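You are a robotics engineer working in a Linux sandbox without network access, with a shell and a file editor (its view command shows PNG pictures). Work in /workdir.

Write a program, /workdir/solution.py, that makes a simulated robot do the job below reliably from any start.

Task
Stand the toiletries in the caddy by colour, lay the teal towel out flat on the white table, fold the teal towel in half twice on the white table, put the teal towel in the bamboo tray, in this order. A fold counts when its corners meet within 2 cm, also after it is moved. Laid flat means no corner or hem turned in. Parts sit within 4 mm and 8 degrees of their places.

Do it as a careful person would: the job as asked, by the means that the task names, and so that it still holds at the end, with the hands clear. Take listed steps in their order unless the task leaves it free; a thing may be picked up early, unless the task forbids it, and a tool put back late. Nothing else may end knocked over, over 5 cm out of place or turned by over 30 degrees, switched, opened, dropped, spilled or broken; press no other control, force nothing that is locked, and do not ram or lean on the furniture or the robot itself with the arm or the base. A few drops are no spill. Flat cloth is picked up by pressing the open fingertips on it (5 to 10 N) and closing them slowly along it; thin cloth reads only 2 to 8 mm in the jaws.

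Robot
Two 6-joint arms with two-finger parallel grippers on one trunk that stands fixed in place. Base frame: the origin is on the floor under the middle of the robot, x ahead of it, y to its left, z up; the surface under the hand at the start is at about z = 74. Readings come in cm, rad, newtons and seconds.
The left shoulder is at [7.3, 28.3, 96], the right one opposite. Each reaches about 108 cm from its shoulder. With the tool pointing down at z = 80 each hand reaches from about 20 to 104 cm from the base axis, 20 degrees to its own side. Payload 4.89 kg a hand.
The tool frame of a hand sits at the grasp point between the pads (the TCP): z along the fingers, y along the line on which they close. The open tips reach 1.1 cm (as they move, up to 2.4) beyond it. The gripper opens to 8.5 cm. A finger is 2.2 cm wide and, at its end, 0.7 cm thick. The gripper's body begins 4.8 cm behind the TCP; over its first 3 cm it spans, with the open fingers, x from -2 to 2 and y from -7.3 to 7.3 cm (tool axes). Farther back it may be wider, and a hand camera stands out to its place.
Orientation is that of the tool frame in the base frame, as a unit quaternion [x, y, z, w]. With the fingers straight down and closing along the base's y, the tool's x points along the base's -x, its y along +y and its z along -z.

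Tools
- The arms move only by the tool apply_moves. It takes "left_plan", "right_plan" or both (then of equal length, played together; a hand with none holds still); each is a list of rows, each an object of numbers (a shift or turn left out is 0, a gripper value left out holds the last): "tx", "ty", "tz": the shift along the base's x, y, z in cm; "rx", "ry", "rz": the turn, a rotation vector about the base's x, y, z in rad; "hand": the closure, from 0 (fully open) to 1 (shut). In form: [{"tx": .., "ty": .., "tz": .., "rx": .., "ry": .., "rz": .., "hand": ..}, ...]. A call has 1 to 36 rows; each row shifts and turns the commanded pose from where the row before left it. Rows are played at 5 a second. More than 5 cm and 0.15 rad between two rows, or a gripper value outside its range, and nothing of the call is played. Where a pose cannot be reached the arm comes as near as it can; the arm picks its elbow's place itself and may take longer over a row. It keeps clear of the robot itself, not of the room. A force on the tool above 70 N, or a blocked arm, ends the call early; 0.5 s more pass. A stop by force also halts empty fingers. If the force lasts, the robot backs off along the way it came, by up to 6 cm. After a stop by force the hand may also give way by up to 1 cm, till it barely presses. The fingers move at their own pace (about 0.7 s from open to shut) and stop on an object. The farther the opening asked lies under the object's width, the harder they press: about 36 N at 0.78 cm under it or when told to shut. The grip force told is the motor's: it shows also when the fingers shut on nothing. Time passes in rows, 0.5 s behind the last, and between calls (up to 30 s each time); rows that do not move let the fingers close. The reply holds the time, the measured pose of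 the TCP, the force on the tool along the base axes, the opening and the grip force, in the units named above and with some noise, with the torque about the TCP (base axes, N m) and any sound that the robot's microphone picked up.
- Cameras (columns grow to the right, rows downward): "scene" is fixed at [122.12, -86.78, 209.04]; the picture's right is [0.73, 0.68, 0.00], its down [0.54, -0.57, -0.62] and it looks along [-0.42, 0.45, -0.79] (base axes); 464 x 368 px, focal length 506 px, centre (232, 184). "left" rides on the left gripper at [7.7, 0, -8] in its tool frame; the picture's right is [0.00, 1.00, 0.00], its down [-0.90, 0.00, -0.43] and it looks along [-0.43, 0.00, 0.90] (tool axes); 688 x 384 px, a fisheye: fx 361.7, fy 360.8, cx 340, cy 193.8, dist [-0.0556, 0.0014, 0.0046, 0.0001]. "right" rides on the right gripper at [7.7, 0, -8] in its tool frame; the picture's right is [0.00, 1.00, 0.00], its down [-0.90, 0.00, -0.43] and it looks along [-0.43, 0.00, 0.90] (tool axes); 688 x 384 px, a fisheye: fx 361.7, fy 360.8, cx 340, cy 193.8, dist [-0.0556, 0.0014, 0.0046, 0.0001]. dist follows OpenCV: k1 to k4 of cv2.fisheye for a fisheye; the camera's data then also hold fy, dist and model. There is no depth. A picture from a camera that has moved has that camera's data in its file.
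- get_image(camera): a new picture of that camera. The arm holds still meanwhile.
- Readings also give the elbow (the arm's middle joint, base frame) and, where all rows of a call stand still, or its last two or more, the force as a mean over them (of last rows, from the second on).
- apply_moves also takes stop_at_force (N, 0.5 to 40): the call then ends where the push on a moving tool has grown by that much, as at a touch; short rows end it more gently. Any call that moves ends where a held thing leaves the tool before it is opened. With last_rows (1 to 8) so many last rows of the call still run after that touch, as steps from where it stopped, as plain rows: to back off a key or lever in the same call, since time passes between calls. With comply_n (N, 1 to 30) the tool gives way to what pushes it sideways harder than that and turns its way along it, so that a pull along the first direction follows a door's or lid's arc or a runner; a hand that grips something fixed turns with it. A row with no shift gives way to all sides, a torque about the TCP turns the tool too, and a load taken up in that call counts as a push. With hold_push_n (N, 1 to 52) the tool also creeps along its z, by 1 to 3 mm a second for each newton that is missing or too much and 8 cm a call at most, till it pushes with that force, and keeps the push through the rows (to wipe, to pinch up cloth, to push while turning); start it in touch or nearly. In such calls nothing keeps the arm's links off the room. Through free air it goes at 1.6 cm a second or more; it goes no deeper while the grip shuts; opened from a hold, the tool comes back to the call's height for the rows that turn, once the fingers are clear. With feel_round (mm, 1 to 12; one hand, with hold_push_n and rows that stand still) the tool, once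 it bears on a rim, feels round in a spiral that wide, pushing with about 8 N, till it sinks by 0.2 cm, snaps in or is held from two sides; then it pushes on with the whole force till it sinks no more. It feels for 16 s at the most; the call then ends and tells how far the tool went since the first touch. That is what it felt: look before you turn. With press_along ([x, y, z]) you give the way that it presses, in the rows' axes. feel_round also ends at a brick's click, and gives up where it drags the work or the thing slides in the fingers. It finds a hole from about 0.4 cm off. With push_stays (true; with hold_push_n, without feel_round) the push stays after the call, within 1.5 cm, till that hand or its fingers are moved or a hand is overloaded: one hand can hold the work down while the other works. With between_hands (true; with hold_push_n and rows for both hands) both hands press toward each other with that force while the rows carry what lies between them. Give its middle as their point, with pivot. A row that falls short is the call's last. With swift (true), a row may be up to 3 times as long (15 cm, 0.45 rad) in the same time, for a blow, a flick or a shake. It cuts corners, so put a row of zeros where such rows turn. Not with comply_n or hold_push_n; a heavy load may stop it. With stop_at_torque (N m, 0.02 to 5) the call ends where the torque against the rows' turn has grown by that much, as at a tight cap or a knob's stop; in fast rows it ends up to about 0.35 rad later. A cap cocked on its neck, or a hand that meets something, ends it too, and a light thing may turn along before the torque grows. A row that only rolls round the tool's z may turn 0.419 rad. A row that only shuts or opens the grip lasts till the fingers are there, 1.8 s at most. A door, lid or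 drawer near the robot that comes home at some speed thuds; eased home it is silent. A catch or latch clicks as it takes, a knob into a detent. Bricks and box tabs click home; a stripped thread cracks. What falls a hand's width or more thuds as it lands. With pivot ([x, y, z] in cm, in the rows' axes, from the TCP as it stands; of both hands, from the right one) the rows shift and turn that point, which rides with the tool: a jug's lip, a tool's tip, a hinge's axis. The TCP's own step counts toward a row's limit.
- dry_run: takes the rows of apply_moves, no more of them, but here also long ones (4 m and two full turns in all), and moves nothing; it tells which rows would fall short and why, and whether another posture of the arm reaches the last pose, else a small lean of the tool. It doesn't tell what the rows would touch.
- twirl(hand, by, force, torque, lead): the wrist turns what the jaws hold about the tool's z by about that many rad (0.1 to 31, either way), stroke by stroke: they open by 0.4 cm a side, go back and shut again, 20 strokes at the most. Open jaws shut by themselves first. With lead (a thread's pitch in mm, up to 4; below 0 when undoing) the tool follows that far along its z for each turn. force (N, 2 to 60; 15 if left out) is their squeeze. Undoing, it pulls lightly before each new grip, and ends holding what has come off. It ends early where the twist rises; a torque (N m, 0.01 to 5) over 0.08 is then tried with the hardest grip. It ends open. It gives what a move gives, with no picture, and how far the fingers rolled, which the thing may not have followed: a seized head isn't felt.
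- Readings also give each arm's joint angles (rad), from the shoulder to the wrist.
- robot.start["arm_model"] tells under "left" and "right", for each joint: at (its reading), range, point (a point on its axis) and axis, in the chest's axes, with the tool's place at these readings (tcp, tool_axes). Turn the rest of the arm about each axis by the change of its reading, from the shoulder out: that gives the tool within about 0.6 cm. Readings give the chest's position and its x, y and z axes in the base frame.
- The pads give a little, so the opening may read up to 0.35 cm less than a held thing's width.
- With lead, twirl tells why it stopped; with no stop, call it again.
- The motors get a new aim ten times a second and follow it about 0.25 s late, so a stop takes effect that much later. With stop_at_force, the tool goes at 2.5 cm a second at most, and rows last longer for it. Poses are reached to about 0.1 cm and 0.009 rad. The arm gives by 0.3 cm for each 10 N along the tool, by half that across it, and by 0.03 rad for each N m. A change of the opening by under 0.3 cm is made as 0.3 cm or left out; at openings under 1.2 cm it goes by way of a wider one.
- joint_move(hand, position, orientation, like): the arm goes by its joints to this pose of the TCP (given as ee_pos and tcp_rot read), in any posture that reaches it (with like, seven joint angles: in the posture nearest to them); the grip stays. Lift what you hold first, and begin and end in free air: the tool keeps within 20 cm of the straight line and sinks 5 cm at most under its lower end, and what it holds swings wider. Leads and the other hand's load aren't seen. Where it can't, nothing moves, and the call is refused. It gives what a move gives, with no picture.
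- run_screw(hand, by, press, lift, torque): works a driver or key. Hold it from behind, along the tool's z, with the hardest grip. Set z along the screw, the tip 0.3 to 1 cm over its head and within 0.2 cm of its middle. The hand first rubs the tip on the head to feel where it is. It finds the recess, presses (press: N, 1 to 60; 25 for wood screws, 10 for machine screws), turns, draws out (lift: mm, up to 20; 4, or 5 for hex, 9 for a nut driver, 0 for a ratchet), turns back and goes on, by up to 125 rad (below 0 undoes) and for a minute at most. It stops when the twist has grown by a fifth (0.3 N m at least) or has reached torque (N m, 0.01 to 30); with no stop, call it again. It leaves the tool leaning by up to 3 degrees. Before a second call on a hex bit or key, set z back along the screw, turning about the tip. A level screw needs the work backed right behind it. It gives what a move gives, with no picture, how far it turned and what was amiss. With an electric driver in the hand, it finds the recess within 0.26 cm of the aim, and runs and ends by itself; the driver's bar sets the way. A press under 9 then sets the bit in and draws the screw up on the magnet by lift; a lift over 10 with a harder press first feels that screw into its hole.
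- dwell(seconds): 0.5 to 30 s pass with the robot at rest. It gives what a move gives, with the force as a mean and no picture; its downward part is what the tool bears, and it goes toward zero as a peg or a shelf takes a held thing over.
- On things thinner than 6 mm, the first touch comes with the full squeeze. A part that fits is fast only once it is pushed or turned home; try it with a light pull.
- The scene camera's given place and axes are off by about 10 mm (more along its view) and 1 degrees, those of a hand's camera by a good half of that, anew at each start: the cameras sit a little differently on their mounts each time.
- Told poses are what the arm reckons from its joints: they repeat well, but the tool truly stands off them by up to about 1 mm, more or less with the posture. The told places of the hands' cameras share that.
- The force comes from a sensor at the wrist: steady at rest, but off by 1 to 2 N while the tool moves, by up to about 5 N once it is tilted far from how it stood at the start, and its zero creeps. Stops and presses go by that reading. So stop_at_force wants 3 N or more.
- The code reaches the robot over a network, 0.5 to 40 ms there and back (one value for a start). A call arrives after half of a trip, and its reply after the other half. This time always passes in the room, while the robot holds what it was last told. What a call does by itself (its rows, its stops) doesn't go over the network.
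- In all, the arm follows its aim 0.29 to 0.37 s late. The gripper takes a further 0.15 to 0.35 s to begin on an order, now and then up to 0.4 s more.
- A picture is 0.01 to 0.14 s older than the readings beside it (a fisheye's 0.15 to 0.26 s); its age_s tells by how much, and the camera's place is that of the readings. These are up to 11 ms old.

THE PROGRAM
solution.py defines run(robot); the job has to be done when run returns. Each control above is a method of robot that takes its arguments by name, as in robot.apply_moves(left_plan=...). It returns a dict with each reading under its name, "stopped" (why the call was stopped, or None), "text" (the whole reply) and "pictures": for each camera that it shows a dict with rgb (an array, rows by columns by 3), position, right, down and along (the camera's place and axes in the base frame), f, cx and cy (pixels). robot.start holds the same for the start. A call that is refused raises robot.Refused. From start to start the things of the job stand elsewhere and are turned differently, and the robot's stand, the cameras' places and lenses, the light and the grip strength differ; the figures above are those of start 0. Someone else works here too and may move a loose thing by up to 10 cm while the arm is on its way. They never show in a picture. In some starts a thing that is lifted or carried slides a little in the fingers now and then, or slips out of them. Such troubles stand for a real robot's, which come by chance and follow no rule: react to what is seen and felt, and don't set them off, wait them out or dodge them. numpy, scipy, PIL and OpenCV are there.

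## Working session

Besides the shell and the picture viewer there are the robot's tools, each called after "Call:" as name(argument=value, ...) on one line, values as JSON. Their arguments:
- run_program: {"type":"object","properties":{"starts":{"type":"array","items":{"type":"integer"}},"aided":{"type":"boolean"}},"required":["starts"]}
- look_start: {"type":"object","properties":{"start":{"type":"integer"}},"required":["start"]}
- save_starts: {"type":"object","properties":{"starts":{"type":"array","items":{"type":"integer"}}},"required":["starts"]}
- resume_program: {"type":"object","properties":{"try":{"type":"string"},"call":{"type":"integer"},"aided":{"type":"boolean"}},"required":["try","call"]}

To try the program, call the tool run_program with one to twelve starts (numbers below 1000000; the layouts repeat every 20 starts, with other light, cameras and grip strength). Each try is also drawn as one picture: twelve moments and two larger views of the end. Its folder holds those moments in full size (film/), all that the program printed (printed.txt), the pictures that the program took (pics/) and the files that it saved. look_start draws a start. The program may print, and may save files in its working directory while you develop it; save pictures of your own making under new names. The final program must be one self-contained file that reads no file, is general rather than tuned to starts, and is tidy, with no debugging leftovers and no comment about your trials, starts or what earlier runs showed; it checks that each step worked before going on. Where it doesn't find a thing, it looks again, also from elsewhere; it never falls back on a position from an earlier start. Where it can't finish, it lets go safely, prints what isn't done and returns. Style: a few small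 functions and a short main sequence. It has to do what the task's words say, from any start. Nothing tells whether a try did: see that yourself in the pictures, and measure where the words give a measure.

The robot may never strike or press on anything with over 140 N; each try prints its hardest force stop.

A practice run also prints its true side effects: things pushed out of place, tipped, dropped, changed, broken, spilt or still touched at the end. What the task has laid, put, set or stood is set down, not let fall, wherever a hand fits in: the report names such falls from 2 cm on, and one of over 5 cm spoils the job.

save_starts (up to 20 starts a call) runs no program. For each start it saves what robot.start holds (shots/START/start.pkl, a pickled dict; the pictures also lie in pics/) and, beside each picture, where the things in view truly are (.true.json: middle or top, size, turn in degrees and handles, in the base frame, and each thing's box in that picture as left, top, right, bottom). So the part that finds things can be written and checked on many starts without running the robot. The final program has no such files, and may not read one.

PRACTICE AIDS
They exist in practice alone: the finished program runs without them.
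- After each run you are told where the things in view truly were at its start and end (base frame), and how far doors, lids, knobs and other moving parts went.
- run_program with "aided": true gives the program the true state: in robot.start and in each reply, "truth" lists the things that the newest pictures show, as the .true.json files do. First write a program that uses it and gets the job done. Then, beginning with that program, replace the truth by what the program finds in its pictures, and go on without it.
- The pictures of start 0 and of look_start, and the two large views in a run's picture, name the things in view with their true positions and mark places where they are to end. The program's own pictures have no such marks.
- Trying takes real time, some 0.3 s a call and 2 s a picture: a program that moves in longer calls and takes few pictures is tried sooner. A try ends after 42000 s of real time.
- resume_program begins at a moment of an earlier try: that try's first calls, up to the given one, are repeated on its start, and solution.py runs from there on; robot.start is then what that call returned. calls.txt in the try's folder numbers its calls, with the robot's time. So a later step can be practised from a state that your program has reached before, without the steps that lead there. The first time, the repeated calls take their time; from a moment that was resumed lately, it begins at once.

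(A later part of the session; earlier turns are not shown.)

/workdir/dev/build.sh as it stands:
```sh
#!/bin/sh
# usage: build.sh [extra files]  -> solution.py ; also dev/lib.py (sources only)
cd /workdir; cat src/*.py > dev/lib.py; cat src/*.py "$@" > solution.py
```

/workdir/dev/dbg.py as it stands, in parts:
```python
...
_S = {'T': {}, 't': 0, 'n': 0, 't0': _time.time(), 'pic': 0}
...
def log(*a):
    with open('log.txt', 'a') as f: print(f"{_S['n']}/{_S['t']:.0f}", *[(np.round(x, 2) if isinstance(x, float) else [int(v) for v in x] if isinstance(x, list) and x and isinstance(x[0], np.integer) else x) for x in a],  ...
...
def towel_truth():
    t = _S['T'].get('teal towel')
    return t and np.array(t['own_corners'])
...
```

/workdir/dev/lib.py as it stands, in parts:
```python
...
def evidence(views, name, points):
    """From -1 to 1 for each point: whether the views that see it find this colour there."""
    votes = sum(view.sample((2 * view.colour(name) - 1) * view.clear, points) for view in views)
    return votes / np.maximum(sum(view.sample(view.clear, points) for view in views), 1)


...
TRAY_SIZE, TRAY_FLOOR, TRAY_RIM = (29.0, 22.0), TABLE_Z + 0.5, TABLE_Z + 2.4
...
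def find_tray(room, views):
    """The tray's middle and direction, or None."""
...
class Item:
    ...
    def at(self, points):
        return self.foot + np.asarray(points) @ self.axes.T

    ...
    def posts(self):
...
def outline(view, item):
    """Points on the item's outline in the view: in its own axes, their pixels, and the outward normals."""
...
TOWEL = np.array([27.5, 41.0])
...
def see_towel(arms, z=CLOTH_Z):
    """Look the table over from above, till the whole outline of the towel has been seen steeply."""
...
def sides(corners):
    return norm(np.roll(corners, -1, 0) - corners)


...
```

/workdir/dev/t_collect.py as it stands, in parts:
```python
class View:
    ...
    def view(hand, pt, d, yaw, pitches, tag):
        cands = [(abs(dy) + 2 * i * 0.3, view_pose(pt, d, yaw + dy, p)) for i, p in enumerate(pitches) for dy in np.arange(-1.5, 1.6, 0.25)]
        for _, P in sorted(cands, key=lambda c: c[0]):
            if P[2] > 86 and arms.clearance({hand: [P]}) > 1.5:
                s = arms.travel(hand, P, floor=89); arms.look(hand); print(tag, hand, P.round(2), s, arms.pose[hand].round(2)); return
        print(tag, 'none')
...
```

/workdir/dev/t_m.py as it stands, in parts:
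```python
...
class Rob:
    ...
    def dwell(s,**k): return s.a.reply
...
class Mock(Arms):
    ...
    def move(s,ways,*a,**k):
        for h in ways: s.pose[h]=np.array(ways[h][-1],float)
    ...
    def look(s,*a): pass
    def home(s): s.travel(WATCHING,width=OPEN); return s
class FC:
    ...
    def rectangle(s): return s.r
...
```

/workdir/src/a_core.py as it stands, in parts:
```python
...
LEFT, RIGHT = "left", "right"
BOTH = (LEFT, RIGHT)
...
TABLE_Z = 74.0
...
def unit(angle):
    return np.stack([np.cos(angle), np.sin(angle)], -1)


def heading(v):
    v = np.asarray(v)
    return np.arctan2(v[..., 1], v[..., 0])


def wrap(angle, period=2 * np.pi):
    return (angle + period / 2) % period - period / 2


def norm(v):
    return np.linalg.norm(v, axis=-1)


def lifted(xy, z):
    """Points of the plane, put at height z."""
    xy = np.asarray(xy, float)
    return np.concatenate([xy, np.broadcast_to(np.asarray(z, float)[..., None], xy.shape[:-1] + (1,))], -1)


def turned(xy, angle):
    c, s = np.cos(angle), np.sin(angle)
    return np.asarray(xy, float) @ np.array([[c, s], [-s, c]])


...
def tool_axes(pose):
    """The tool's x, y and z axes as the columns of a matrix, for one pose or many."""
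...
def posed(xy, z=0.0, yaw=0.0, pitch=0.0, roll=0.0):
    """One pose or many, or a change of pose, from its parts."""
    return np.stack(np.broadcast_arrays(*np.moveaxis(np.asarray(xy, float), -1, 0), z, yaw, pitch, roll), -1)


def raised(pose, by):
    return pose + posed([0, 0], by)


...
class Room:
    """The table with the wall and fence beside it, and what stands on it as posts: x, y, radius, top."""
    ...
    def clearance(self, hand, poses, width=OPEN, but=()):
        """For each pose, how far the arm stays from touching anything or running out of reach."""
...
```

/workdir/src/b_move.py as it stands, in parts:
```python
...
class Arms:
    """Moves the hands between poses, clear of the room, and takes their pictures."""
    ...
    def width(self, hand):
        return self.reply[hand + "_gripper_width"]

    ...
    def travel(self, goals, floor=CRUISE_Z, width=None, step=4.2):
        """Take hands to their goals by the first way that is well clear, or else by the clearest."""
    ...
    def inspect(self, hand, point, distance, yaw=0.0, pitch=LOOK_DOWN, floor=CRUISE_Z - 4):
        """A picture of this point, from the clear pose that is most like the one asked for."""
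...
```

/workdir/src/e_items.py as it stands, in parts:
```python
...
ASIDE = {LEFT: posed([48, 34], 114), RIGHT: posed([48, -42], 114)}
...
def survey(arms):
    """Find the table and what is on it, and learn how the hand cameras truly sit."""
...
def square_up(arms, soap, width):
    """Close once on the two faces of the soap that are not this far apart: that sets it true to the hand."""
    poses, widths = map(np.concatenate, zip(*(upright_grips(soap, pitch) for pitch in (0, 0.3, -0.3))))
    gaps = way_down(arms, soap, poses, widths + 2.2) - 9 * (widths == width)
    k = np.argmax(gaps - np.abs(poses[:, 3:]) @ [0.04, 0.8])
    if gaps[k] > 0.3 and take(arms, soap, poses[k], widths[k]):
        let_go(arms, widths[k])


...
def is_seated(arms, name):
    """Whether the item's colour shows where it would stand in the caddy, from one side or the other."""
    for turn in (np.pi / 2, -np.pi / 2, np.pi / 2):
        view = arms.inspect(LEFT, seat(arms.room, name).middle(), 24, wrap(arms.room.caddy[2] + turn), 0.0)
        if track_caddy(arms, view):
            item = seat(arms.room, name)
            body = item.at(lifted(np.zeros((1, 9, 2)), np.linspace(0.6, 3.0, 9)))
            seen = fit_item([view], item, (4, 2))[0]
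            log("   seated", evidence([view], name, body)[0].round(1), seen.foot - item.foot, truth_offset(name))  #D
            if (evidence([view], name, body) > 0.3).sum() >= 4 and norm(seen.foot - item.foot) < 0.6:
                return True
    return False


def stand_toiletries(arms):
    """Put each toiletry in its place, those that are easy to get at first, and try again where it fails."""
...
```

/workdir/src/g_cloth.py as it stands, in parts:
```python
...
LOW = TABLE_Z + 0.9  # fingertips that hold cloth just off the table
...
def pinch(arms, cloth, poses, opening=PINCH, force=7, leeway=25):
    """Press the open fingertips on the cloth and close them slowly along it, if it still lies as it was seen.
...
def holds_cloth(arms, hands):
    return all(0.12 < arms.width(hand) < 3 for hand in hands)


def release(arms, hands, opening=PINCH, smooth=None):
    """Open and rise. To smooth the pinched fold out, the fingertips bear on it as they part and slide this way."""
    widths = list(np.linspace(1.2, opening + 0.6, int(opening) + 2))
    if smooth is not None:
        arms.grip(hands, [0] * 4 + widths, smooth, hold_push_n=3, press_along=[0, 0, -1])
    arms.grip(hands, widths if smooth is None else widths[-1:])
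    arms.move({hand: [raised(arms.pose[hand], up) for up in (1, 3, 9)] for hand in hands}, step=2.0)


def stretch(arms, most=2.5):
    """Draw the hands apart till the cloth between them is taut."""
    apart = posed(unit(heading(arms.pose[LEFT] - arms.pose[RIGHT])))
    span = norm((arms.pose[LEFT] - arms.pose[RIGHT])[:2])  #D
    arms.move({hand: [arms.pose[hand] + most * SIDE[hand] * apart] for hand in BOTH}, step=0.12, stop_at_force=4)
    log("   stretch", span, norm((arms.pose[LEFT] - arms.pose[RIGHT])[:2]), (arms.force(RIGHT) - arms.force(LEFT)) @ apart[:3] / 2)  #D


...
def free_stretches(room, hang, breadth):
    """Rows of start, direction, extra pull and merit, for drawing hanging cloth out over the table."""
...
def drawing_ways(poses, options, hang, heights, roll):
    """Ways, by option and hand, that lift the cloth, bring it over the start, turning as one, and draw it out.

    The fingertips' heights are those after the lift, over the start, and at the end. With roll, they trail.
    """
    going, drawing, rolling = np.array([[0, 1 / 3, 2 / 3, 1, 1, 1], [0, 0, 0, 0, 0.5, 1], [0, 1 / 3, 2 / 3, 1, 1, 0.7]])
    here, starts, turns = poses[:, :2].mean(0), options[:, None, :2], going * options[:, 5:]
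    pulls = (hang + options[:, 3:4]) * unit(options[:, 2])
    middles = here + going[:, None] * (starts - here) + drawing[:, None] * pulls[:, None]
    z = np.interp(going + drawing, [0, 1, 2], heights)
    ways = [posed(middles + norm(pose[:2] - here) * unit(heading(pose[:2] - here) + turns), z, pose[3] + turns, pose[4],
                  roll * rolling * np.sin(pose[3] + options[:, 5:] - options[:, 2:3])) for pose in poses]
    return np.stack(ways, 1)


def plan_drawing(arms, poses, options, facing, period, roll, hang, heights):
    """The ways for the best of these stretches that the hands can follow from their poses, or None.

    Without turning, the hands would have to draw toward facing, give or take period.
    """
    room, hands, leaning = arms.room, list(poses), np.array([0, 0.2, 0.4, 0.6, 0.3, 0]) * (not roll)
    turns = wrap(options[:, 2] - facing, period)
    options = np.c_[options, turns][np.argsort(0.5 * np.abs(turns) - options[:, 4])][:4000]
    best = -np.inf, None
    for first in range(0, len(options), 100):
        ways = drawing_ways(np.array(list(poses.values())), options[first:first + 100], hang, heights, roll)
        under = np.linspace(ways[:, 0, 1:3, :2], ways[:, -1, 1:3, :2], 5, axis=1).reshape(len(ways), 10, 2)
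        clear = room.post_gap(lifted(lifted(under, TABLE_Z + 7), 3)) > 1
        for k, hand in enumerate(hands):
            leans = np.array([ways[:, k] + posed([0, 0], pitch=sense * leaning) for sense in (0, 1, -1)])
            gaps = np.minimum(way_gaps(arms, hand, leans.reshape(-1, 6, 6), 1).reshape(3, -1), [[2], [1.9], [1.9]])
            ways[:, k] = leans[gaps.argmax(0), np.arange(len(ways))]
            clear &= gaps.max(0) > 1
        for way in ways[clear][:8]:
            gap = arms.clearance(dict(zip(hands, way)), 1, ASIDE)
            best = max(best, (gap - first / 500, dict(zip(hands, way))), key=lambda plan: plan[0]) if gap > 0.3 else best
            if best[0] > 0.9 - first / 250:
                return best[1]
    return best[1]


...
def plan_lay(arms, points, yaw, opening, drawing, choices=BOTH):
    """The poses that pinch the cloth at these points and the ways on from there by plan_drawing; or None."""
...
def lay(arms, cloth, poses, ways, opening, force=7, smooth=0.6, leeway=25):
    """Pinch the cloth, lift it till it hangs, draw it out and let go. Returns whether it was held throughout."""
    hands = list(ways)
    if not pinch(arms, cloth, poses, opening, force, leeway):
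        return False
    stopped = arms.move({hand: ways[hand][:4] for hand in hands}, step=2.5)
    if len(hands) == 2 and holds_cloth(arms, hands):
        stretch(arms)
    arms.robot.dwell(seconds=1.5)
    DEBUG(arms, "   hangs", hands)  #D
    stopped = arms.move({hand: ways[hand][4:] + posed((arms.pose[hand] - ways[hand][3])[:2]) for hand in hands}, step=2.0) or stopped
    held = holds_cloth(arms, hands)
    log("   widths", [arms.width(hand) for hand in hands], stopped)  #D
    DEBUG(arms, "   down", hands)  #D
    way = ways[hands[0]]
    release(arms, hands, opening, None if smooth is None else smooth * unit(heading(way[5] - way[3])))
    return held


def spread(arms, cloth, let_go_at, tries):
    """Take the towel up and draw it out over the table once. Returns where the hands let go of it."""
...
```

```bash
cd /workdir && python - <<'E'
import re
p='src/e_items.py'; s=open(p).read()
s=s.replace("""            body = item.at(lifted(np.zeros((1, 9, 2)), np.linspace(0.6, 3.0, 9)))
""","""            facing = item.size[0] / 2 * unit(heading(view.position - item.foot))
            body = item.foot + np.linspace([[0, 0, 0.6], [*facing, 3.2]], [[0, 0, 3], [*facing, 0.68 * item.size[2]]], 9)
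""")
s=s.replace("evidence([view], name, body)[0].round(1)","evidence([view], name, body).T.ravel().round(1)")
s=s.replace("np.abs(poses[:, 3:]) @ [0.04, 0.8])","np.abs(poses[:, 3:5]) @ [0.04, 0.8])")
open(p,'w').write(s)
p='src/g_cloth.py'; s=open(p).read()
s=s.replace("""    going, drawing, rolling = np.array([[0, 1 / 3, 2 / 3, 1, 1, 1], [0, 0, 0, 0, 0.5, 1], [0, 1 / 3, 2 / 3, 1, 1, 0.7]])
""","""    going, drawing = np.array([[0, 1 / 3, 2 / 3, 1, 1, 1, 1], [0, 0, 0, 0, 0.4, 0.75, 1]])
    rolling = going - 0.35 * (drawing == 1)
""")
s=s.replace("np.array([0, 0.2, 0.4, 0.6, 0.3, 0])","np.array([0, 0.2, 0.4, 0.6, 0.36, 0.15, 0])")
s=s.replace("leans.reshape(-1, 6, 6)","np.concatenate(leans)")
s=s.replace("heading(way[5] - way[3])","heading(way[-1] - way[3])")
s=s.replace("""    arms.move({hand: [raised(arms.pose[hand], up) for up in (1, 3, 9)] for hand in hands}, step=2.0)
""","""    arms.move({hand: way_out(arms.pose[hand]) for hand in hands}, step=2.0)


def way_out(pose):
    \"\"\"Back along the fingers, then up, the roll undone.\"\"\"
    back = np.r_[-tool_axes(pose)[:, 2], 0, 0, 0]
    return [pose + back, pose + 2 * back, pose + 3.5 * back, (pose + 3.5 * back) * [1, 1, 1, 1, 1, 0] + posed([0, 0], 5.5)]
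""")
open(p,'w').write(s)
E
grep -n "3:\]\|\[:, 3:\|4:\]" src/*.py
cat > dev/main_x6.py <<'E'
import json, pickle, gzip
def which():
    c = _S['T']['caddy']['centre']
    return int(np.argmin([norm(np.subtract(c[:2], p)) for p in _CADDIES]))
_X = {'on': False, 'u': 0.0, 'v': 1, 'order': [0, 1, 2, 3], 'id': '', 'par': {}}
def rec(tag, **more):
    t = _S['T']['teal towel']; C = towel_truth()[_X['order']]
    R = np.c_[turned(C[:, :2] - C[0, :2], -_X['u']) * [1, _X['v']], C[:, 2] - 74]
    log(tag, R.round(1).tolist(), t['lies_open'], t['top_z'], more or '')
    with open('rec.jsonl', 'a') as f: print(json.dumps(dict(id=_X['id'], call=_S['n'], tag=tag.strip(), R=R.round(2).tolist(), C=C.tolist(), u=float(_X['u']), open=t['lies_open'], top=t['top_z'], par=_X['par'], **more), default=lambda x: np.asarray(x).tolist()), file=f)
def keep(arms, view, hand, tag):
    with gzip.open(f"v_{_X['id']}_{tag}.pkz", 'wb') as f: pickle.dump(dict(pic=view.picture, mount=arms.mount[hand], C=towel_truth()[_X['order']], pose=dict(arms.pose), tray=arms.room.tray), f)
def DEBUG(arms, tag, hands, **more):
    if _X['on']:
        v = arms.look(hands[0], 0.5); rec(_X['on'] + tag.strip(), w=[arms.width(h) for h in hands], **more); keep(arms, v, hands[0], _X['on'] + tag.strip())
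def box(cloth):
    r = cloth.rectangle()
    if r is None: r = cv2.boxPoints(cv2.minAreaRect(cloth.outline.astype(np.float32))).astype(float)
    return r
def frame_of(corners, length):
    k = min(range(2), key=lambda k: abs(sides(corners)[[k, k + 2]].mean() - length))
    a, b, c, d = np.roll(corners, -k, 0)
    return (a + d) / 2, (b + c) / 2, (a + b) / 2, (c + d) / 2
def fold_b(arms, cloth, length, stage, Q):
    opening = Q['opening']
    p, q, m, n = frame_of(box(cloth), length); e = unit(heading(n - m)); u = unit(heading(q - p))
    points = [m + Q['inset'] * e, n - Q['inset'] * e] if norm(n - m) > 18 else [(m + n) / 2]
    hang = norm(q - p) / 2 - opening / 2 + 0.5; z = LOW + hang + 2
    options = free_stretches(arms.room, hang + 3, norm(n - m)); options = options[options[:, 3] > 3]; options[:, 3] = 5; options[:, 4] -= 0.1 * norm(options[:, :2] - (m + n) / 2)
    if stage == 2:
        across = len(points) - 1; h = run_in(arms.room, across); goal = arms.room.tray[:2] - (TRAY_SIZE[across] / 2 + 3 + 0.7 * (hang + 3)) * unit(h)
        mid = options[:, :2] + 8 * unit(options[:, 2]); h1 = heading(goal - mid)
        options[:, 4] -= 0.6 * (np.abs(wrap(h1 - options[:, 2])) + np.abs(wrap(h - h1)))
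    plan = plan_lay(arms, points, heading(u) + np.pi / 2, opening, (options, heading(u), np.pi, 1.1, hang, (z, z, TABLE_Z + 2.2)))
    if not plan: return None
    poses, ways = plan; hands = list(ways); w = ways[hands[0]]; d = unit(heading(w[-1] - w[3])); d0 = turned(d, w[0, 3] - w[3, 3])
    if 'teal towel' in _S['T']:
        C = towel_truth()[:, :2] - (m + n) / 2; o = _X['order']
        if stage == 1: _X.update(order=sorted(range(4), key=lambda k: (C[k] @ e > 0, C[k] @ d0 < 0)), u=heading(-d), v=1); _X['o1'] = _X['order']
        else:
            o = _X['o1']
            if C[o[0]] @ d0 < 0: o = o[2:] + o[:2]
            _X.update(order=[o[1], o[0], o[2], o[3]], u=heading(-d0), v=np.sign(turned(-d0, np.pi / 2) @ C.mean(0))); rec('2before', mid=float(C.mean(0) @ -d0)); _X['u'] = heading(-d)
    if not pinch(arms, cloth, poses, opening, Q['force'], 40): return False
    arms.move({h: ways[h][:4] for h in hands}, step=2.5)
    if len(hands) == 2 and holds_cloth(arms, hands) and Q['stretch']: stretch(arms)
    ways = {h: ways[h] + posed((arms.pose[h] - ways[h][3])[:2]) for h in hands}
    for j, (roll, end, extra) in enumerate(Q['lays']):
        new = {}
        for h in hands:
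            w = ways[h][3:].copy(); w[:, 5] = np.sign(w[0, 5]) * np.array([roll, roll, min(roll, 1.1), end]); w[:, :2] += np.outer([0, .4, .75, 1], (extra - 5) * d); w[-1, 2] -= 0.6 * (end == 0); new[h] = w
        if arms.clearance(new, 1, ASIDE) < 0.2: new = {h: ways[h][3:] for h in hands}; roll, end, extra = 1.1, 0.71, 5
        if j: arms.move({h: np.vstack([last[h][-2::-1], new[h][:1]]) for h in hands}, step=2.5)
        arms.robot.dwell(seconds=1.0); last = new
        if j == 0: DEBUG(arms, 'hang', hands)
        arms.move({h: new[h][1:] for h in hands}, step=1.5)
        DEBUG(arms, f'down{j}', hands, lay=(roll, end, extra))
    held = holds_cloth(arms, hands)
    release(arms, hands, 3.4 if end else opening)
    return held and d
def run_in(room, across):
    way = room.tray[2] + np.pi / 2 * across
    return way + np.pi * (unit(way) @ (room.tray[:2] - (room.low + room.high) / 2) < 0)
def drag(arms, cloth, closed, across, P):
    room = arms.room; inset, opening = P['grip3']
    tray = find_tray(room, [arms.inspect(RIGHT, lifted(room.tray[:2], TABLE_Z), 40)]); room.tray = room.tray if tray is None else tray
    c = box(cloth); k = max(range(4), key=lambda k: unit(heading(c[k - 1] + c[k] - c[k - 2] - c[k - 3])) @ closed)
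    front, back = (c[k - 1] + c[k]) / 2, (c[k - 2] + c[k - 3]) / 2; h0 = heading(front - back); length = norm(front - back); arm = 0.7 * length - inset
    h2 = run_in(room, across); half = TRAY_SIZE[across] / 2
    t0 = front - 0.7 * length * unit(h0); t1 = room.tray[:2] - (half + 3 + 0.7 * length) * unit(h2)
    h1 = h0 + wrap(heading(t1 - t0) - h0) * (norm(t1 - t0) > 3); h2 = h1 + wrap(h2 - h1); goal = room.tray[:2] + (length / 2 - inset) * unit(h2)
    z = 78; pts = [[*(t0 + arm * unit(h0)), LOW + 1, h0]] + [[*(t0 + arm * unit(a)), z, a] for a in np.linspace(h0, h1, 9)] + [[*(t1 + arm * unit(a)), z, a] for a in np.linspace(h1, h2, 9)]
    over = P['over']
    pts += [[*(t1 + (arm + 1) * unit(h2)), over, h2], [*(goal - 4 * unit(h2)), over, h2], [*goal, 77.5, h2]]; pts = np.array(pts)
    best = None
    for flip in (0, 1, -1, 2, -2):
        way = posed(pts[:, :2], pts[:, 2], pts[:, 3] + flip * np.pi); gap = min(arms.clearance({RIGHT: way}, 2, ASIDE), 2) - 0.01 * np.abs(way[:, 3]).max()
        if best is None or gap > best[0]: best = gap, way
    gap, way = best; log('   dragplan', round(gap, 1), way[[0, 9, 18, -1]].round(1).tolist())
    if gap < 0.3: return None
    _X['u'] = h0 + np.pi
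    if 'teal towel' in _S['T']: rec('3before', turns=[h1 - h0, h2 - h1])
    if not pinch(arms, cloth, {RIGHT: way[0]}, opening, 9, 70): return False
    DEBUG(arms, 'pinched', [RIGHT]); arms.move({RIGHT: way[1:19]}, step=2.0); _X['u'] = h2 + np.pi; DEBUG(arms, 'runin', [RIGHT])
    arms.move({RIGHT: way[19:]}, step=1.5); DEBUG(arms, 'in', [RIGHT])
    release(arms, [RIGHT], opening, (0, 0) if P['smooth3'] else None)
    return unit(h2)
def close_ups(arms, cloth, f):
    C = towel_truth()[_X['order']]; c = C[:2 if f == 1 else 4].mean(0); hand = LEFT if c[1] > 0 else RIGHT; yaw = heading(cloth.middle - c[:2])
    arms.travel({h: ASIDE[h] for h in BOTH if h != hand})
    for k, (turn, pitch, distance) in enumerate(((0, -0.4, 24), (0, 0.3, 22))[:1 if f == 1 else 2]):
        keep(arms, arms.inspect(hand, c, distance, wrap(yaw + turn), pitch, floor=80), hand, f'{f}close{k}')
def params(i):
    pick = lambda j, opts: opts[np.random.default_rng(j).permutation(36)[i % 36] % len(opts)]
    finals = ((1.1, 0.7, 5), (1.1, 0, 5), (1.1, 0.7, 3)); others = ((0, 0, 5), (0.7, 0.5, 5), (1.35, 0.7, 5), (0.7, 0, 3), (1.35, 0.7, 3), (1.1, 0.7, 8))
    return dict(X=pick(0, (1, 1, 1, 0)),
                Q1=dict(opening=4.6, force=7, inset=1.8, stretch=1, lays=[pick(1, others), pick(2, finals)]),
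                Q2=dict(opening=pick(3, (6, 7.5)), force=pick(4, (7, 11)), inset=pick(10, (1.8, 2.4)), stretch=pick(11, (0, 1)), lays=[pick(5, others), pick(6, finals)]),
                grip3=pick(7, ((3, 6), (4, 7.5), (2, 4.6))), over=pick(8, (79.5, 81)), smooth3=pick(9, (0, 1)))
def cycle(arms, i):
    let_go_at = np.zeros((0, 2)); P = params(i); _X.update(on=False, id=i, par=P); log('PAR', i, P)
    for tries in range(9):
        cloth = see_towel(arms); r = cloth.rectangle(); log('SEEN', _S['T']['teal towel']['lies_open'], None if r is None else sides(r))
        if r is not None and (np.sort(sides(r)) > np.repeat(TOWEL, 2) - 1.0 - 0.8 * (tries > 3)).all(): break
        let_go_at = spread(arms, cloth, let_go_at, tries)
    else: return
    u = None; _X['order'] = [0, 1, 2, 3]; rec('0done', box=sides(r).round(1), tries=tries)
    for f, z in ((1, 74.7), (2, 75.2), (3, 75.7)):
        _X['on'] = str(f)
        for _ in range(2):
            v = fold_b(arms, cloth, TOWEL[P['X'] if f == 1 else 1 - P['X']], f, P[f'Q{f}']) if f < 3 else drag(arms, cloth, u, P['X'], P)
            cloth = see_towel(arms, z); rec(f'{f}done' if v is not False and v is not None else f'{f}failed', area=round(cloth.area), box=sides(box(cloth)).round(1), rect=cloth.rectangle() is not None)
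            np.save(f'o_{i}_{f}.npy', cloth.outline)
            if v is not False: break
        if v is None or v is False: return
        u = v; close_ups(arms, cloth, f)
def run(robot):
    arms = Arms(robot, Room()); room = arms.room
    survey(arms); n = which()
    try: stand_toiletries(arms)
    except Trouble as e: log('TROUBLE', e)
    room.posts.pop("towel", None)
    for k in range(3):
        try: cycle(arms, n % 12 + 12 * k)
        except Trouble as e: log('TROUBLE', e); release(arms, BOTH)
E
sh dev/build.sh dev/caddies.py dev/main_x6.py dev/dbg.py
cat > dev/t_6.py <<'E'
import sys; sys.path.insert(0,'/workdir/dev')
from t_m import *
G['DEBUG']=lambda *a,**k: None
for k in map(int,sys.argv[1:]):
    a=Mock(k); out=[]; t0=time.time(); P=params(k); ds=[]
    for X in (1,0):
      for ang in (0,.8,1.57):
        c=np.array([58,-3]); d=fold_b(a.home(),FC(c,np.array([41,27.5]),ang),TOWEL[X],1,P['Q1']); out.append(d is not None)
        if d is None: continue
        c=np.mean([a.pose[h][:2] for h in BOTH],0)-d*[7,10][X]
        u=fold_b(a.home(),FC(c,np.array([[13.7,41],[20.5,27.5]][X]),heading(d)),TOWEL[1-X],2,P['Q2']); out.append(u is not None)
        if u is None: continue
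        c=np.mean([a.pose[h][:2] for h in BOTH if a.pose[h][2]<100],0)
        v=drag(a.home(),FC(c-u*[10,7][X],np.array([[20,14],[13,20.5]][X]),heading(u)),u,X,P); out.append(v is not None)
        ds.append((round(np.degrees(heading(d))),round(np.degrees(heading(u)))))
    print(k,''.join('.x'[not o] for o in out),round(time.time()-t0,1),ds)
E
nproc; (python dev/t_6.py 0 1 2 & python dev/t_6.py 3 4 5 & python dev/t_6.py 6 7 8 & wait)
```

```text
src/a_core.py:96:        count = max(norm((b - a)[:, :3]).max() / step, norm((b - a)[:, 3:]).max() / turn)
src/c_view.py:44:        self.axes = Rotation.from_rotvec(mount[3:]).as_matrix() @ u @ v
src/d_find.py:56:                view.remount(x[3:])
src/d_find.py:65:    return x[:3], x[3:], [(np.abs(m) < 1.5).sum() for m in misses(x)]
src/e_items.py:46:        log("cal", hand, mount[:3], np.degrees(mount[3:]), counts, caddy_error(frame))  #D
src/e_items.py:145:        turns = np.abs(np.subtract.outer(takes[:, 3], puts[:, 3])) + np.abs(takes[:, 3:4]) + np.abs(puts[:, 3])
src/e_items.py:229:    k = np.argmax(gaps - np.abs(poses[:, 3:5]) @ [0.04, 0.8])
src/e_items.py:241:        put = np.r_[seat(room, name).at([0, 0, GRIP_HEIGHT]), put[3] + wrap(room.caddy[2] + yaw - put[3]), put[4:]]
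src/g_cloth.py:120:    pulls = (hang + options[:, 3:4]) * unit(options[:, 2])
src/g_cloth.py:183:        log("   plan", np.round(points, 1).tolist(), ways and {h: np.r_[poses[h][3:], w[[3, 5]].ravel()].round(1).tolist() for h, w in ways.items()}, ways and round(arms.clearance(ways, 1, ASIDE), 1))  #D
src/g_cloth.py:199:    stopped = arms.move({hand: ways[hand][4:] + posed((arms.pose[hand] - ways[hand][3])[:2]) for hand in hands}, step=2.0) or stopped
2
6 .................. 11.7 [(-180, -105), (-165, -105), (150, -165), (105, -45), (-180, -60), (-180, -60)]
7 .................. 12.8 [(150, -165), (30, -105), (105, -165), (150, -120), (150, -120), (150, -120)]
8 .................. 12.0 [(-180, -90), (-165, -105), (150, -150), (105, -45), (105, -45), (0, -60)]
3 .................. 12.9 [(-165, -120), (-165, -120), (105, -150), (120, -90), (120, -90), (150, -120)]
4 .................. 13.6 [(-165, -105), (-165, -105), (105, -165), (105, -165), (105, -165), (105, -165)]
5 .................. 11.7 [(-180, -105), (-165, -105), (165, -105), (105, -45), (105, -45), (0, -60)]
0 ...............x 11.1 [(-180, 165), (-180, 165), (165, -150), (105, -180), (-180, -45)]
1 .................. 12.6 [(-165, -105), (-165, -105), (105, -150), (105, -165), (150, -120), (0, -60)]
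2 .................. 14.9 [(-165, 0), (-180, -105), (135, -165), (105, -45), (105, -45), (105, -45)]
```

Call:
run_program(starts=[20,21,22,23,24,25,26,27,28,29,30,31], aided=true)

```text
start 20: the program ran to its end; ended at 1539 s after 907 calls; force stops 0; side effects: none; picture: runs/014_start20/film.png
truly, at the start (base frame, cm): caddy middle [53.5, 26.5, 75.8], turned -87.0 degrees; shampoo miniature middle [44.2, 26.5, 79.0], turned -8.0 degrees; shower gel miniature middle [38.0, 17.0, 78.6], turned -147.0 degrees; lotion miniature middle [75.9, 38.1, 78.4], turned -94.0 degrees; after-sun miniature middle [61.9, 33.8, 78.2], turned 87.0 degrees; wrapped soap middle [68.6, 44.4, 77.3], turned 148.0 degrees; teal towel middle [53.4, -20.9, 76.0], its own corners [[47.6, -11.0, 74.5], [45.4, -21.9, 74.6], [45.0, -33.8, 74.7], [49.4, -13.0, 79.0]], 28% lying open; white table top [70.0, -10.0, 74.0], turned -90.0 degrees; bamboo tray top [55.0, -47.5, 74.5], turned -90.0 degrees; bamboo tray middle [55.0, -47.5, 75.2], turned -90.0 degrees; round vase middle [95.0, 35.0, 81.6], turned -90.0 degrees
truly, at the end (base frame, cm): caddy middle [53.5, 26.5, 75.8], turned -87.0 degrees; shampoo miniature middle [52.9, 36.6, 79.8], turned -7.0 degrees; shower gel miniature middle [53.2, 31.5, 79.4], turned -146.0 degrees; lotion miniature middle [53.5, 26.5, 79.2], turned -94.0 degrees; after-sun miniature middle [53.8, 21.5, 79.0], turned 87.0 degrees; wrapped soap middle [54.1, 16.5, 78.1], turned 93.0 degrees; teal towel middle [63.8, -15.4, 75.2], its own corners [[52.8, -16.1, 74.3], [53.0, -13.2, 74.6], [51.9, -9.1, 74.3], [52.7, -11.6, 75.4]], 30% lying open; white table top [70.0, -10.0, 74.0], turned -90.0 degrees; bamboo tray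 top [55.0, -47.5, 74.5], turned -90.0 degrees

start 21: the program ran to its end; ended at 2007 s after 1223 calls; force stops 0; side effects: none; picture: runs/014_start21/film.png
truly, at the start (base frame, cm): caddy middle [34.2, 19.7, 75.8], turned -91.0 degrees; shampoo miniature middle [64.4, 23.7, 79.0], turned 173.0 degrees; shower gel miniature middle [54.0, 11.5, 78.6], turned -138.0 degrees; lotion miniature middle [48.0, 21.2, 78.4], turned 62.0 degrees; after-sun miniature middle [63.2, 41.1, 78.2], turned 49.0 degrees; wrapped soap middle [54.4, 24.6, 77.3], turned 26.0 degrees; teal towel middle [36.4, -13.0, 75.9], its own corners [[33.9, -2.1, 74.5], [28.9, -11.0, 74.5], [25.1, -24.7, 74.6], [38.5, -4.5, 80.1]], 29% lying open; white table top [55.0, -10.0, 74.0], turned -90.0 degrees; bamboo tray top [40.0, -47.5, 74.5], turned -90.0 degrees; round vase middle [80.0, 35.0, 81.6], turned -90.0 degrees; bamboo tray middle [40.0, -47.5, 75.2], turned -90.0 degrees
truly, at the end (base frame, cm): caddy middle [34.2, 19.7, 75.8], turned -91.0 degrees; shampoo miniature middle [34.2, 29.7, 79.8], turned 173.0 degrees; shower gel miniature middle [34.2, 24.8, 79.4], turned -81.0 degrees; lotion miniature middle [34.2, 19.6, 79.2], turned 62.0 degrees; after-sun miniature middle [80.3, 2.2, 75.4], turned -102.0 degrees; wrapped soap middle [34.1, 9.7, 78.1], turned 89.0 degrees; teal towel middle [40.3, -47.4, 76.3], its own corners [[46.0, -40.4, 74.8], [48.9, -42.8, 76.4], [46.8, -39.7, 76.2], [47.1, -39.9, 75.3]], 21% lying open; white table top [55.0, -10.0, 74.0], turned -90.0 degrees; bamboo tray top [40.0, -47.5, 74.5], turned -90.0 degrees; bamboo tray middle [40.0, -47.5, 75.2], turned -90.0 degrees

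start 22: the program ran to its end; ended at 1719 s after 1022 calls; force stops 0; side effects: none; picture: runs/014_start22/film.png
truly, at the start (base frame, cm): caddy middle [44.2, 20.3, 75.8], turned 98.0 degrees; shampoo miniature middle [65.4, 16.1, 79.0], turned -45.0 degrees; shower gel miniature middle [70.0, 40.9, 78.6], turned 157.0 degrees; lotion miniature middle [46.0, 39.8, 78.4], turned 160.0 degrees; after-sun miniature middle [63.5, 31.2, 78.2], turned -31.0 degrees; wrapped soap middle [69.6, 24.4, 77.3], turned 23.0 degrees; teal towel middle [48.5, -7.3, 76.1], its own corners [[44.6, 4.2, 74.6], [40.4, -5.2, 74.6], [39.0, -21.0, 74.3], [48.9, 1.2, 80.0]], 27% lying open; white table top [65.0, -5.0, 74.0], turned -90.0 degrees; bamboo tray top [50.0, -42.5, 74.5], turned -90.0 degrees; round vase middle [90.0, 40.0, 81.6], turned -90.0 degrees
truly, at the end (base frame, cm): caddy middle [44.2, 20.2, 75.8], turned 98.0 degrees; shampoo miniature middle [45.5, 10.4, 79.8], turned -49.0 degrees; shower gel miniature middle [44.9, 15.2, 79.4], turned 157.0 degrees; lotion miniature middle [44.2, 20.2, 79.2], turned 157.0 degrees; after-sun miniature middle [43.4, 25.3, 79.0], turned -31.0 degrees; wrapped soap middle [42.8, 30.2, 78.1], turned 98.0 degrees; teal towel middle [49.4, -41.5, 76.7], its own corners [[43.7, -34.9, 74.8], [42.3, -35.7, 75.9], [44.3, -33.7, 76.4], [44.8, -34.1, 75.3]], 20% lying open; white table top [65.0, -5.0, 74.0], turned -90.0 degrees; bamboo tray top [50.0, -42.5, 74.5], turned -90.0 degrees; bamboo tray middle [50.0, -42.5, 75.2], turned -90.0 degrees

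start 23: the program ran to its end; ended at 1862 s after 1081 calls; force stops 0; side effects: none; picture: runs/014_start23/film.png
truly, at the start (base frame, cm): caddy middle [31.3, 33.1, 75.8], turned -94.0 degrees; shampoo miniature middle [39.9, 31.1, 79.0], turned 78.0 degrees; shower gel miniature middle [39.6, 21.0, 78.6], turned -76.0 degrees; lotion miniature middle [44.7, 41.4, 78.4], turned 16.0 degrees; after-sun miniature middle [60.2, 23.8, 78.2], turned -50.0 degrees; wrapped soap middle [46.5, 34.1, 77.3], turned 143.0 degrees; teal towel middle [36.4, -10.7, 76.0], its own corners [[33.3, 0.6, 74.5], [28.5, -8.8, 74.7], [24.1, -21.8, 74.7], [37.1, -2.4, 79.8]], 30% lying open; white table top [55.0, -5.0, 74.0], turned -90.0 degrees; bamboo tray top [40.0, -42.5, 74.5], turned -90.0 degrees; round vase middle [80.0, 40.0, 81.6], turned -90.0 degrees; bamboo tray middle [40.0, -42.5, 75.2], turned -90.0 degrees
truly, at the end (base frame, cm): caddy middle [31.3, 33.1, 75.8], turned -94.0 degrees; shampoo miniature middle [32.3, 43.1, 79.8], turned 138.0 degrees; shower gel miniature middle [31.8, 38.1, 79.4], turned -17.0 degrees; lotion miniature middle [31.4, 33.2, 79.2], turned 76.0 degrees; after-sun miniature middle [30.9, 28.2, 79.0], turned -51.0 degrees; wrapped soap middle [30.6, 23.1, 78.1], turned 86.0 degrees; teal towel middle [39.9, -42.5, 76.0], its own corners [[32.1, -33.5, 74.8], [30.7, -37.3, 74.8], [31.2, -38.9, 74.8], [30.2, -37.4, 75.9]], 27% lying open; white table top [55.0, -5.0, 74.0], turned -90.0 degrees; bamboo tray top [40.0, -42.5, 74.5], turned -90.0 degrees; bamboo tray middle [40.0, -42.5, 75.2], turned -90.0 degrees

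start 24: the program ran to its end; ended at 1752 s after 1058 calls; force stops 0; side effects: none; picture: runs/014_start24/film.png
truly, at the start (base frame, cm): caddy middle [41.0, 23.0, 75.8], turned -84.0 degrees; shampoo miniature middle [50.6, 24.9, 79.0], turned 84.0 degrees; shower gel miniature middle [69.5, 36.3, 78.6], turned -133.0 degrees; lotion miniature middle [51.5, 35.2, 78.4], turned -39.0 degrees; after-sun miniature middle [59.5, 21.6, 78.2], turned -32.0 degrees; wrapped soap middle [51.9, 12.2, 77.3], turned -174.0 degrees; teal towel middle [47.0, -18.6, 76.1], its own corners [[42.8, -7.1, 74.6], [38.8, -16.7, 74.7], [35.0, -29.1, 74.3], [47.4, -10.4, 80.0]], 28% lying open; white table top [65.0, -10.0, 74.0], turned -90.0 degrees; bamboo tray top [50.0, -47.5, 74.5], turned -90.0 degrees; round vase middle [90.0, 35.0, 81.6], turned -90.0 degrees; bamboo tray middle [50.0, -47.5, 75.2], turned -90.0 degrees
truly, at the end (base frame, cm): caddy middle [41.0, 23.0, 75.8], turned -84.0 degrees; shampoo miniature middle [39.9, 33.0, 79.8], turned 85.0 degrees; shower gel miniature middle [40.5, 28.0, 79.4], turned -134.0 degrees; lotion miniature middle [41.0, 23.1, 79.2], turned -40.0 degrees; after-sun miniature middle [41.4, 18.1, 79.0], turned -32.0 degrees; wrapped soap middle [42.0, 13.0, 78.1], turned 96.0 degrees; teal towel middle [49.4, -47.9, 76.4], its own corners [[56.6, -39.7, 74.8], [56.1, -39.4, 75.3], [58.7, -44.6, 76.6], [57.2, -42.3, 74.8]], 20% lying open; white table top [65.0, -10.0, 74.0], turned -90.0 degrees; bamboo tray top [50.0, -47.5, 74.5], turned -90.0 degrees; bamboo tray middle [50.0, -47.5, 75.2], turned -90.0 degrees

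start 25: the program ran to its end; ended at 1534 s after 875 calls; force stops 0; side effects: none; picture: runs/014_start25/film.png
truly, at the start (base frame, cm): caddy middle [35.0, 43.9, 75.8], turned 94.0 degrees; shampoo miniature middle [67.6, 22.5, 79.0], turned 2.0 degrees; shower gel miniature middle [46.1, 42.3, 78.6], turned 76.0 degrees; lotion miniature middle [68.8, 33.3, 78.4], turned 47.0 degrees; after-sun miniature middle [34.2, 21.8, 78.2], turned -118.0 degrees; wrapped soap middle [50.1, 28.1, 77.3], turned -76.0 degrees; teal towel middle [42.5, 1.6, 76.1], its own corners [[38.6, 12.2, 74.6], [34.6, 2.1, 74.4], [31.9, -9.2, 74.7], [44.8, 8.0, 78.4]], 28% lying open; white table top [60.0, 0.0, 74.0], turned -90.0 degrees; bamboo tray top [45.0, -37.5, 74.5], turned -90.0 degrees; round vase middle [85.0, 45.0, 81.6], turned -90.0 degrees
truly, at the end (base frame, cm): caddy middle [35.0, 43.9, 75.8], turned 94.0 degrees; shampoo miniature middle [35.8, 33.9, 79.8], turned 1.0 degrees; shower gel miniature middle [35.3, 39.0, 79.4], turned 76.0 degrees; lotion miniature middle [35.1, 43.8, 79.2], turned 46.0 degrees; after-sun miniature middle [34.7, 49.0, 79.0], turned -118.0 degrees; wrapped soap middle [34.4, 53.8, 78.1], turned -87.0 degrees; teal towel middle [45.0, -37.2, 76.4], its own corners [[49.9, -27.9, 74.8], [52.6, -30.6, 75.7], [53.1, -32.4, 76.3], [51.4, -31.1, 74.9]], 21% lying open; white table top [60.0, 0.0, 74.0], turned -90.0 degrees; bamboo tray middle [45.0, -37.5, 75.2], turned -90.0 degrees

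start 26: the program ran to its end; ended at 1574 s after 900 calls; force stops 0; side effects: none; picture: runs/014_start26/film.png
truly, at the start (base frame, cm): caddy middle [43.4, 41.5, 75.8], turned -6.0 degrees; shampoo miniature middle [71.9, 42.3, 79.0], turned -62.0 degrees; shower gel miniature middle [57.1, 26.4, 78.6], turned 105.0 degrees; lotion miniature middle [35.6, 30.7, 78.4], turned -48.0 degrees; after-sun miniature middle [76.3, 34.6, 78.2], turned -32.0 degrees; wrapped soap middle [63.1, 17.7, 77.3], turned 137.0 degrees; teal towel middle [46.4, -9.3, 76.2], its own corners [[40.9, 0.5, 74.6], [38.8, -10.2, 74.5], [37.9, -21.4, 74.6], [47.3, -2.7, 79.8]], 26% lying open; white table top [60.0, 0.0, 74.0], turned -90.0 degrees; bamboo tray top [45.0, -37.5, 74.5], turned -90.0 degrees; bamboo tray middle [45.0, -37.5, 75.2], turned -90.0 degrees; round vase middle [85.0, 45.0, 81.6], turned -90.0 degrees
truly, at the end (base frame, cm): caddy middle [43.4, 41.5, 75.8], turned -6.0 degrees; shampoo miniature middle [33.5, 42.7, 79.8], turned -63.0 degrees; shower gel miniature middle [38.4, 42.1, 79.4], turned 105.0 degrees; lotion miniature middle [43.5, 41.5, 79.2], turned -48.0 degrees; after-sun miniature middle [48.4, 41.0, 79.0], turned -33.0 degrees; wrapped soap middle [53.4, 40.5, 78.1], turned 173.0 degrees; teal towel middle [45.1, -39.1, 75.9], its own corners [[52.7, -47.3, 74.8], [55.5, -45.4, 74.9], [56.2, -45.7, 75.4], [52.3, -46.8, 76.3]], 27% lying open; white table top [60.0, 0.0, 74.0], turned -90.0 degrees; bamboo tray top [46.1, -38.2, 74.5], turned -93.0 degrees; bamboo tray middle [46.1, -38.2, 75.2], turned -93.0 degrees

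start 27: the program ran to its end; ended at 1642 s after 931 calls; force stops 0; side effects: none; picture: runs/014_start27/film.png
truly, at the start (base frame, cm): caddy middle [29.0, 18.0, 75.8], turned -79.0 degrees; shampoo miniature middle [42.7, 16.0, 79.0], turned -145.0 degrees; shower gel miniature middle [60.9, 14.6, 78.6], turned 176.0 degrees; lotion miniature middle [54.1, 32.6, 78.4], turned -131.0 degrees; after-sun miniature middle [45.1, 48.3, 78.2], turned -141.0 degrees; wrapped soap middle [67.1, 38.8, 77.3], turned -115.0 degrees; teal towel middle [42.8, -8.0, 76.1], its own corners [[38.9, 2.6, 74.6], [35.0, -7.4, 74.5], [31.5, -17.1, 74.5], [41.9, 0.3, 80.9]], 27% lying open; white table top [55.0, -5.0, 74.0], turned -90.0 degrees; bamboo tray top [40.0, -42.5, 74.5], turned -90.0 degrees; round vase middle [80.0, 40.0, 81.6], turned -90.0 degrees; bamboo tray middle [40.0, -42.5, 75.2], turned -90.0 degrees
truly, at the end (base frame, cm): caddy middle [28.8, 18.0, 75.8], turned -79.0 degrees; shampoo miniature middle [27.0, 27.8, 79.8], turned -146.0 degrees; shower gel miniature middle [28.0, 22.9, 79.4], turned 175.0 degrees; lotion miniature middle [28.9, 18.0, 79.2], turned -131.0 degrees; after-sun miniature middle [29.8, 13.1, 79.0], turned -171.0 degrees; wrapped soap middle [30.7, 8.2, 78.1], turned -79.0 degrees; teal towel middle [40.0, -41.6, 76.2], its own corners [[48.1, -36.6, 76.6], [46.0, -34.2, 74.8], [46.7, -33.4, 75.3], [47.0, -33.5, 75.8]], 23% lying open; white table top [55.0, -5.0, 74.0], turned -90.0 degrees; bamboo tray top [40.0, -42.5, 74.5], turned -90.0 degrees; bamboo tray middle [40.0, -42.5, 75.2], turned -90.0 degrees

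start 28: the program ran to its end; ended at 1742 s after 1125 calls; force stops 0; side effects: none; picture: runs/014_start28/film.png
truly, at the start (base frame, cm): caddy middle [35.8, 46.2, 75.8], turned 89.0 degrees; shampoo miniature middle [56.0, 31.4, 79.0], turned -55.0 degrees; shower gel miniature middle [67.6, 38.9, 78.6], turned 170.0 degrees; lotion miniature middle [56.3, 41.3, 78.4], turned 75.0 degrees; after-sun miniature middle [56.5, 21.2, 78.2], turned 27.0 degrees; wrapped soap middle [62.9, 25.0, 77.3], turned 135.0 degrees; teal towel middle [43.8, -6.0, 75.9], its own corners [[42.8, 5.7, 74.6], [36.5, -2.3, 74.8], [29.6, -15.5, 74.4], [46.7, 2.1, 79.3]], 30% lying open; white table top [60.0, 0.0, 74.0], turned -90.0 degrees; bamboo tray top [45.0, -37.5, 74.5], turned -90.0 degrees; round vase middle [85.0, 45.0, 81.6], turned -90.0 degrees; bamboo tray middle [45.0, -37.5, 75.2], turned -90.0 degrees
truly, at the end (base frame, cm): caddy middle [35.8, 46.2, 75.8], turned 89.0 degrees; shampoo miniature middle [35.5, 36.2, 79.8], turned -55.0 degrees; shower gel miniature middle [35.7, 41.2, 79.4], turned -130.0 degrees; lotion miniature middle [35.8, 46.2, 79.2], turned 75.0 degrees; after-sun miniature middle [35.9, 51.2, 79.0], turned 27.0 degrees; wrapped soap middle [36.1, 56.3, 78.1], turned 89.0 degrees; teal towel middle [44.6, -36.9, 76.0], its own corners [[51.6, -30.6, 76.7], [53.9, -31.1, 74.8], [52.6, -28.4, 75.1], [51.5, -28.0, 75.8]], 26% lying open; white table top [60.0, 0.0, 74.0], turned -90.0 degrees; bamboo tray top [45.0, -37.5, 74.5], turned -90.0 degrees; bamboo tray middle [45.0, -37.5, 75.2], turned -90.0 degrees

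start 29: the program ran to its end; ended at 1764 s after 1047 calls; force stops 0; side effects: none; picture: runs/014_start29/film.png
truly, at the start (base frame, cm): caddy middle [35.2, 35.1, 75.8], turned 106.0 degrees; shampoo miniature middle [63.5, 26.8, 79.0], turned -115.0 degrees; shower gel miniature middle [47.3, 28.2, 78.6], turned -176.0 degrees; lotion miniature middle [65.3, 3.9, 78.4], turned -140.0 degrees; after-sun miniature middle [42.8, 18.2, 78.2], turned -154.0 degrees; wrapped soap middle [63.3, 33.5, 77.3], turned -149.0 degrees; teal towel middle [46.4, -16.4, 76.1], its own corners [[43.0, -6.1, 74.5], [38.8, -16.0, 74.4], [35.8, -27.0, 74.7], [47.7, -9.1, 79.5]], 27% lying open; white table top [60.0, -10.0, 74.0], turned -90.0 degrees; bamboo tray top [45.0, -47.5, 74.5], turned -90.0 degrees; round vase middle [85.0, 35.0, 81.6], turned -90.0 degrees; bamboo tray middle [45.0, -47.5, 75.2], turned -90.0 degrees
truly, at the end (base frame, cm): caddy middle [35.2, 35.1, 75.8], turned 106.0 degrees; shampoo miniature middle [38.1, 25.5, 79.8], turned -117.0 degrees; shower gel miniature middle [36.7, 30.3, 79.4], turned -176.0 degrees; lotion miniature middle [35.2, 35.1, 79.2], turned -145.0 degrees; after-sun miniature middle [33.8, 39.9, 79.0], turned -154.0 degrees; teal towel middle [59.5, 2.3, 74.3], its own corners [[68.7, -21.0, 74.3], [41.5, -14.8, 74.5], [50.8, 25.8, 74.3], [77.4, 19.6, 74.3]], 100% lying open; white table top [60.0, -10.0, 74.0], turned -90.0 degrees; bamboo tray top [45.0, -47.5, 74.5], turned -90.0 degrees; round vase middle [85.0, 35.0, 81.6], turned -90.0 degrees

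start 30: the program ran to its end; ended at 1149 s after 680 calls; force stops 0; side effects: none; picture: runs/014_start30/film.png
truly, at the start (base frame, cm): caddy middle [32.8, 34.5, 75.8], turned -57.0 degrees; shampoo miniature middle [49.3, 25.9, 79.0], turned 122.0 degrees; shower gel miniature middle [60.5, 50.1, 78.6], turned 114.0 degrees; lotion miniature middle [60.3, 26.2, 78.4], turned 161.0 degrees; after-sun miniature middle [45.9, 46.9, 78.2], turned -12.0 degrees; wrapped soap middle [51.9, 41.5, 77.3], turned 118.0 degrees; teal towel middle [41.7, -12.1, 76.2], its own corners [[33.9, -3.4, 74.5], [34.6, -14.9, 74.3], [37.7, -26.2, 76.3], [36.6, -3.6, 78.3]], 28% lying open; white table top [55.0, 0.0, 74.0], turned -90.0 degrees; bamboo tray top [40.0, -37.5, 74.5], turned -90.0 degrees; round vase middle [80.0, 45.0, 81.6], turned -90.0 degrees; bamboo tray middle [40.0, -37.5, 75.2], turned -90.0 degrees
truly, at the end (base frame, cm): caddy middle [32.8, 34.5, 75.8], turned -57.0 degrees; shampoo miniature middle [27.3, 42.8, 79.8], turned 123.0 degrees; shower gel miniature middle [30.1, 38.8, 79.4], turned 114.0 degrees; lotion miniature middle [32.8, 34.6, 79.2], turned 161.0 degrees; after-sun miniature middle [35.5, 30.4, 79.0], turned -13.0 degrees; wrapped soap middle [38.2, 26.1, 78.1], turned 123.0 degrees; teal towel middle [54.4, -1.3, 75.3], its own corners [[65.7, -1.5, 74.3], [66.0, -3.9, 75.3], [66.1, 1.3, 75.0], [65.8, 0.5, 74.3]], 29% lying open; white table top [55.0, 0.0, 74.0], turned -90.0 degrees; bamboo tray top [40.0, -37.5, 74.5], turned -90.0 degrees; bamboo tray middle [40.0, -37.5, 75.2], turned -90.0 degrees
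EXC ance(hand, path, width).min() for hand, path in zip(ways, paths)))
      ~~~~~~~~~~~~~~~~~~~^^^^^^^^^^^^^^^^^^^
  File "solution.py", line 194, in clearance
    coarse = moving[:, moving[0, :, 3] > 1]
                       ~~~~~~^^^^^^^^^
IndexError: index 0 is out of bounds for axis 0 with size 0

start 31: the program ran to its end; ended at 1479 s after 827 calls; force stops 0; side effects: none; picture: runs/014_start31/film.png
truly, at the start (base frame, cm): caddy middle [51.3, 38.1, 75.8], turned -1.0 degrees; shampoo miniature middle [61.9, 16.0, 79.0], turned -43.0 degrees; shower gel miniature middle [37.5, 20.9, 78.6], turned 82.0 degrees; lotion miniature middle [48.3, 48.9, 78.4], turned -52.0 degrees; after-sun miniature middle [76.3, 20.7, 78.2], turned -132.0 degrees; wrapped soap middle [80.5, 28.3, 77.3], turned 108.0 degrees; teal towel middle [49.0, -15.5, 76.2], its own corners [[43.5, -5.3, 74.5], [41.3, -16.5, 74.4], [41.2, -29.1, 74.6], [47.7, -8.2, 76.8]], 28% lying open; white table top [65.0, -5.0, 74.0], turned -90.0 degrees; bamboo tray top [50.0, -42.5, 74.5], turned -90.0 degrees; round vase middle [90.0, 40.0, 81.6], turned -90.0 degrees; bamboo tray middle [50.0, -42.5, 75.2], turned -90.0 degrees
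truly, at the end (base frame, cm): caddy middle [51.3, 38.1, 75.8], turned -1.0 degrees; shampoo miniature middle [41.3, 38.4, 79.8], turned -43.0 degrees; shower gel miniature middle [46.2, 38.2, 79.4], turned 82.0 degrees; lotion miniature middle [51.2, 38.1, 79.2], turned -81.0 degrees; after-sun miniature middle [56.3, 38.0, 79.0], turned -132.0 degrees; wrapped soap middle [61.3, 37.8, 78.1], turned 179.0 degrees; teal towel middle [50.1, -43.0, 75.7], its own corners [[58.2, -50.1, 76.1], [60.7, -46.9, 76.1], [60.6, -50.1, 75.4], [60.3, -49.8, 74.8]], 26% lying open; white table top [65.0, -5.0, 74.0], turned -90.0 degrees; bamboo tray top [50.0, -42.5, 74.5], turned -90.0 degrees; bamboo tray middle [50.0, -42.5, 75.2], turned -90.0 degrees
```

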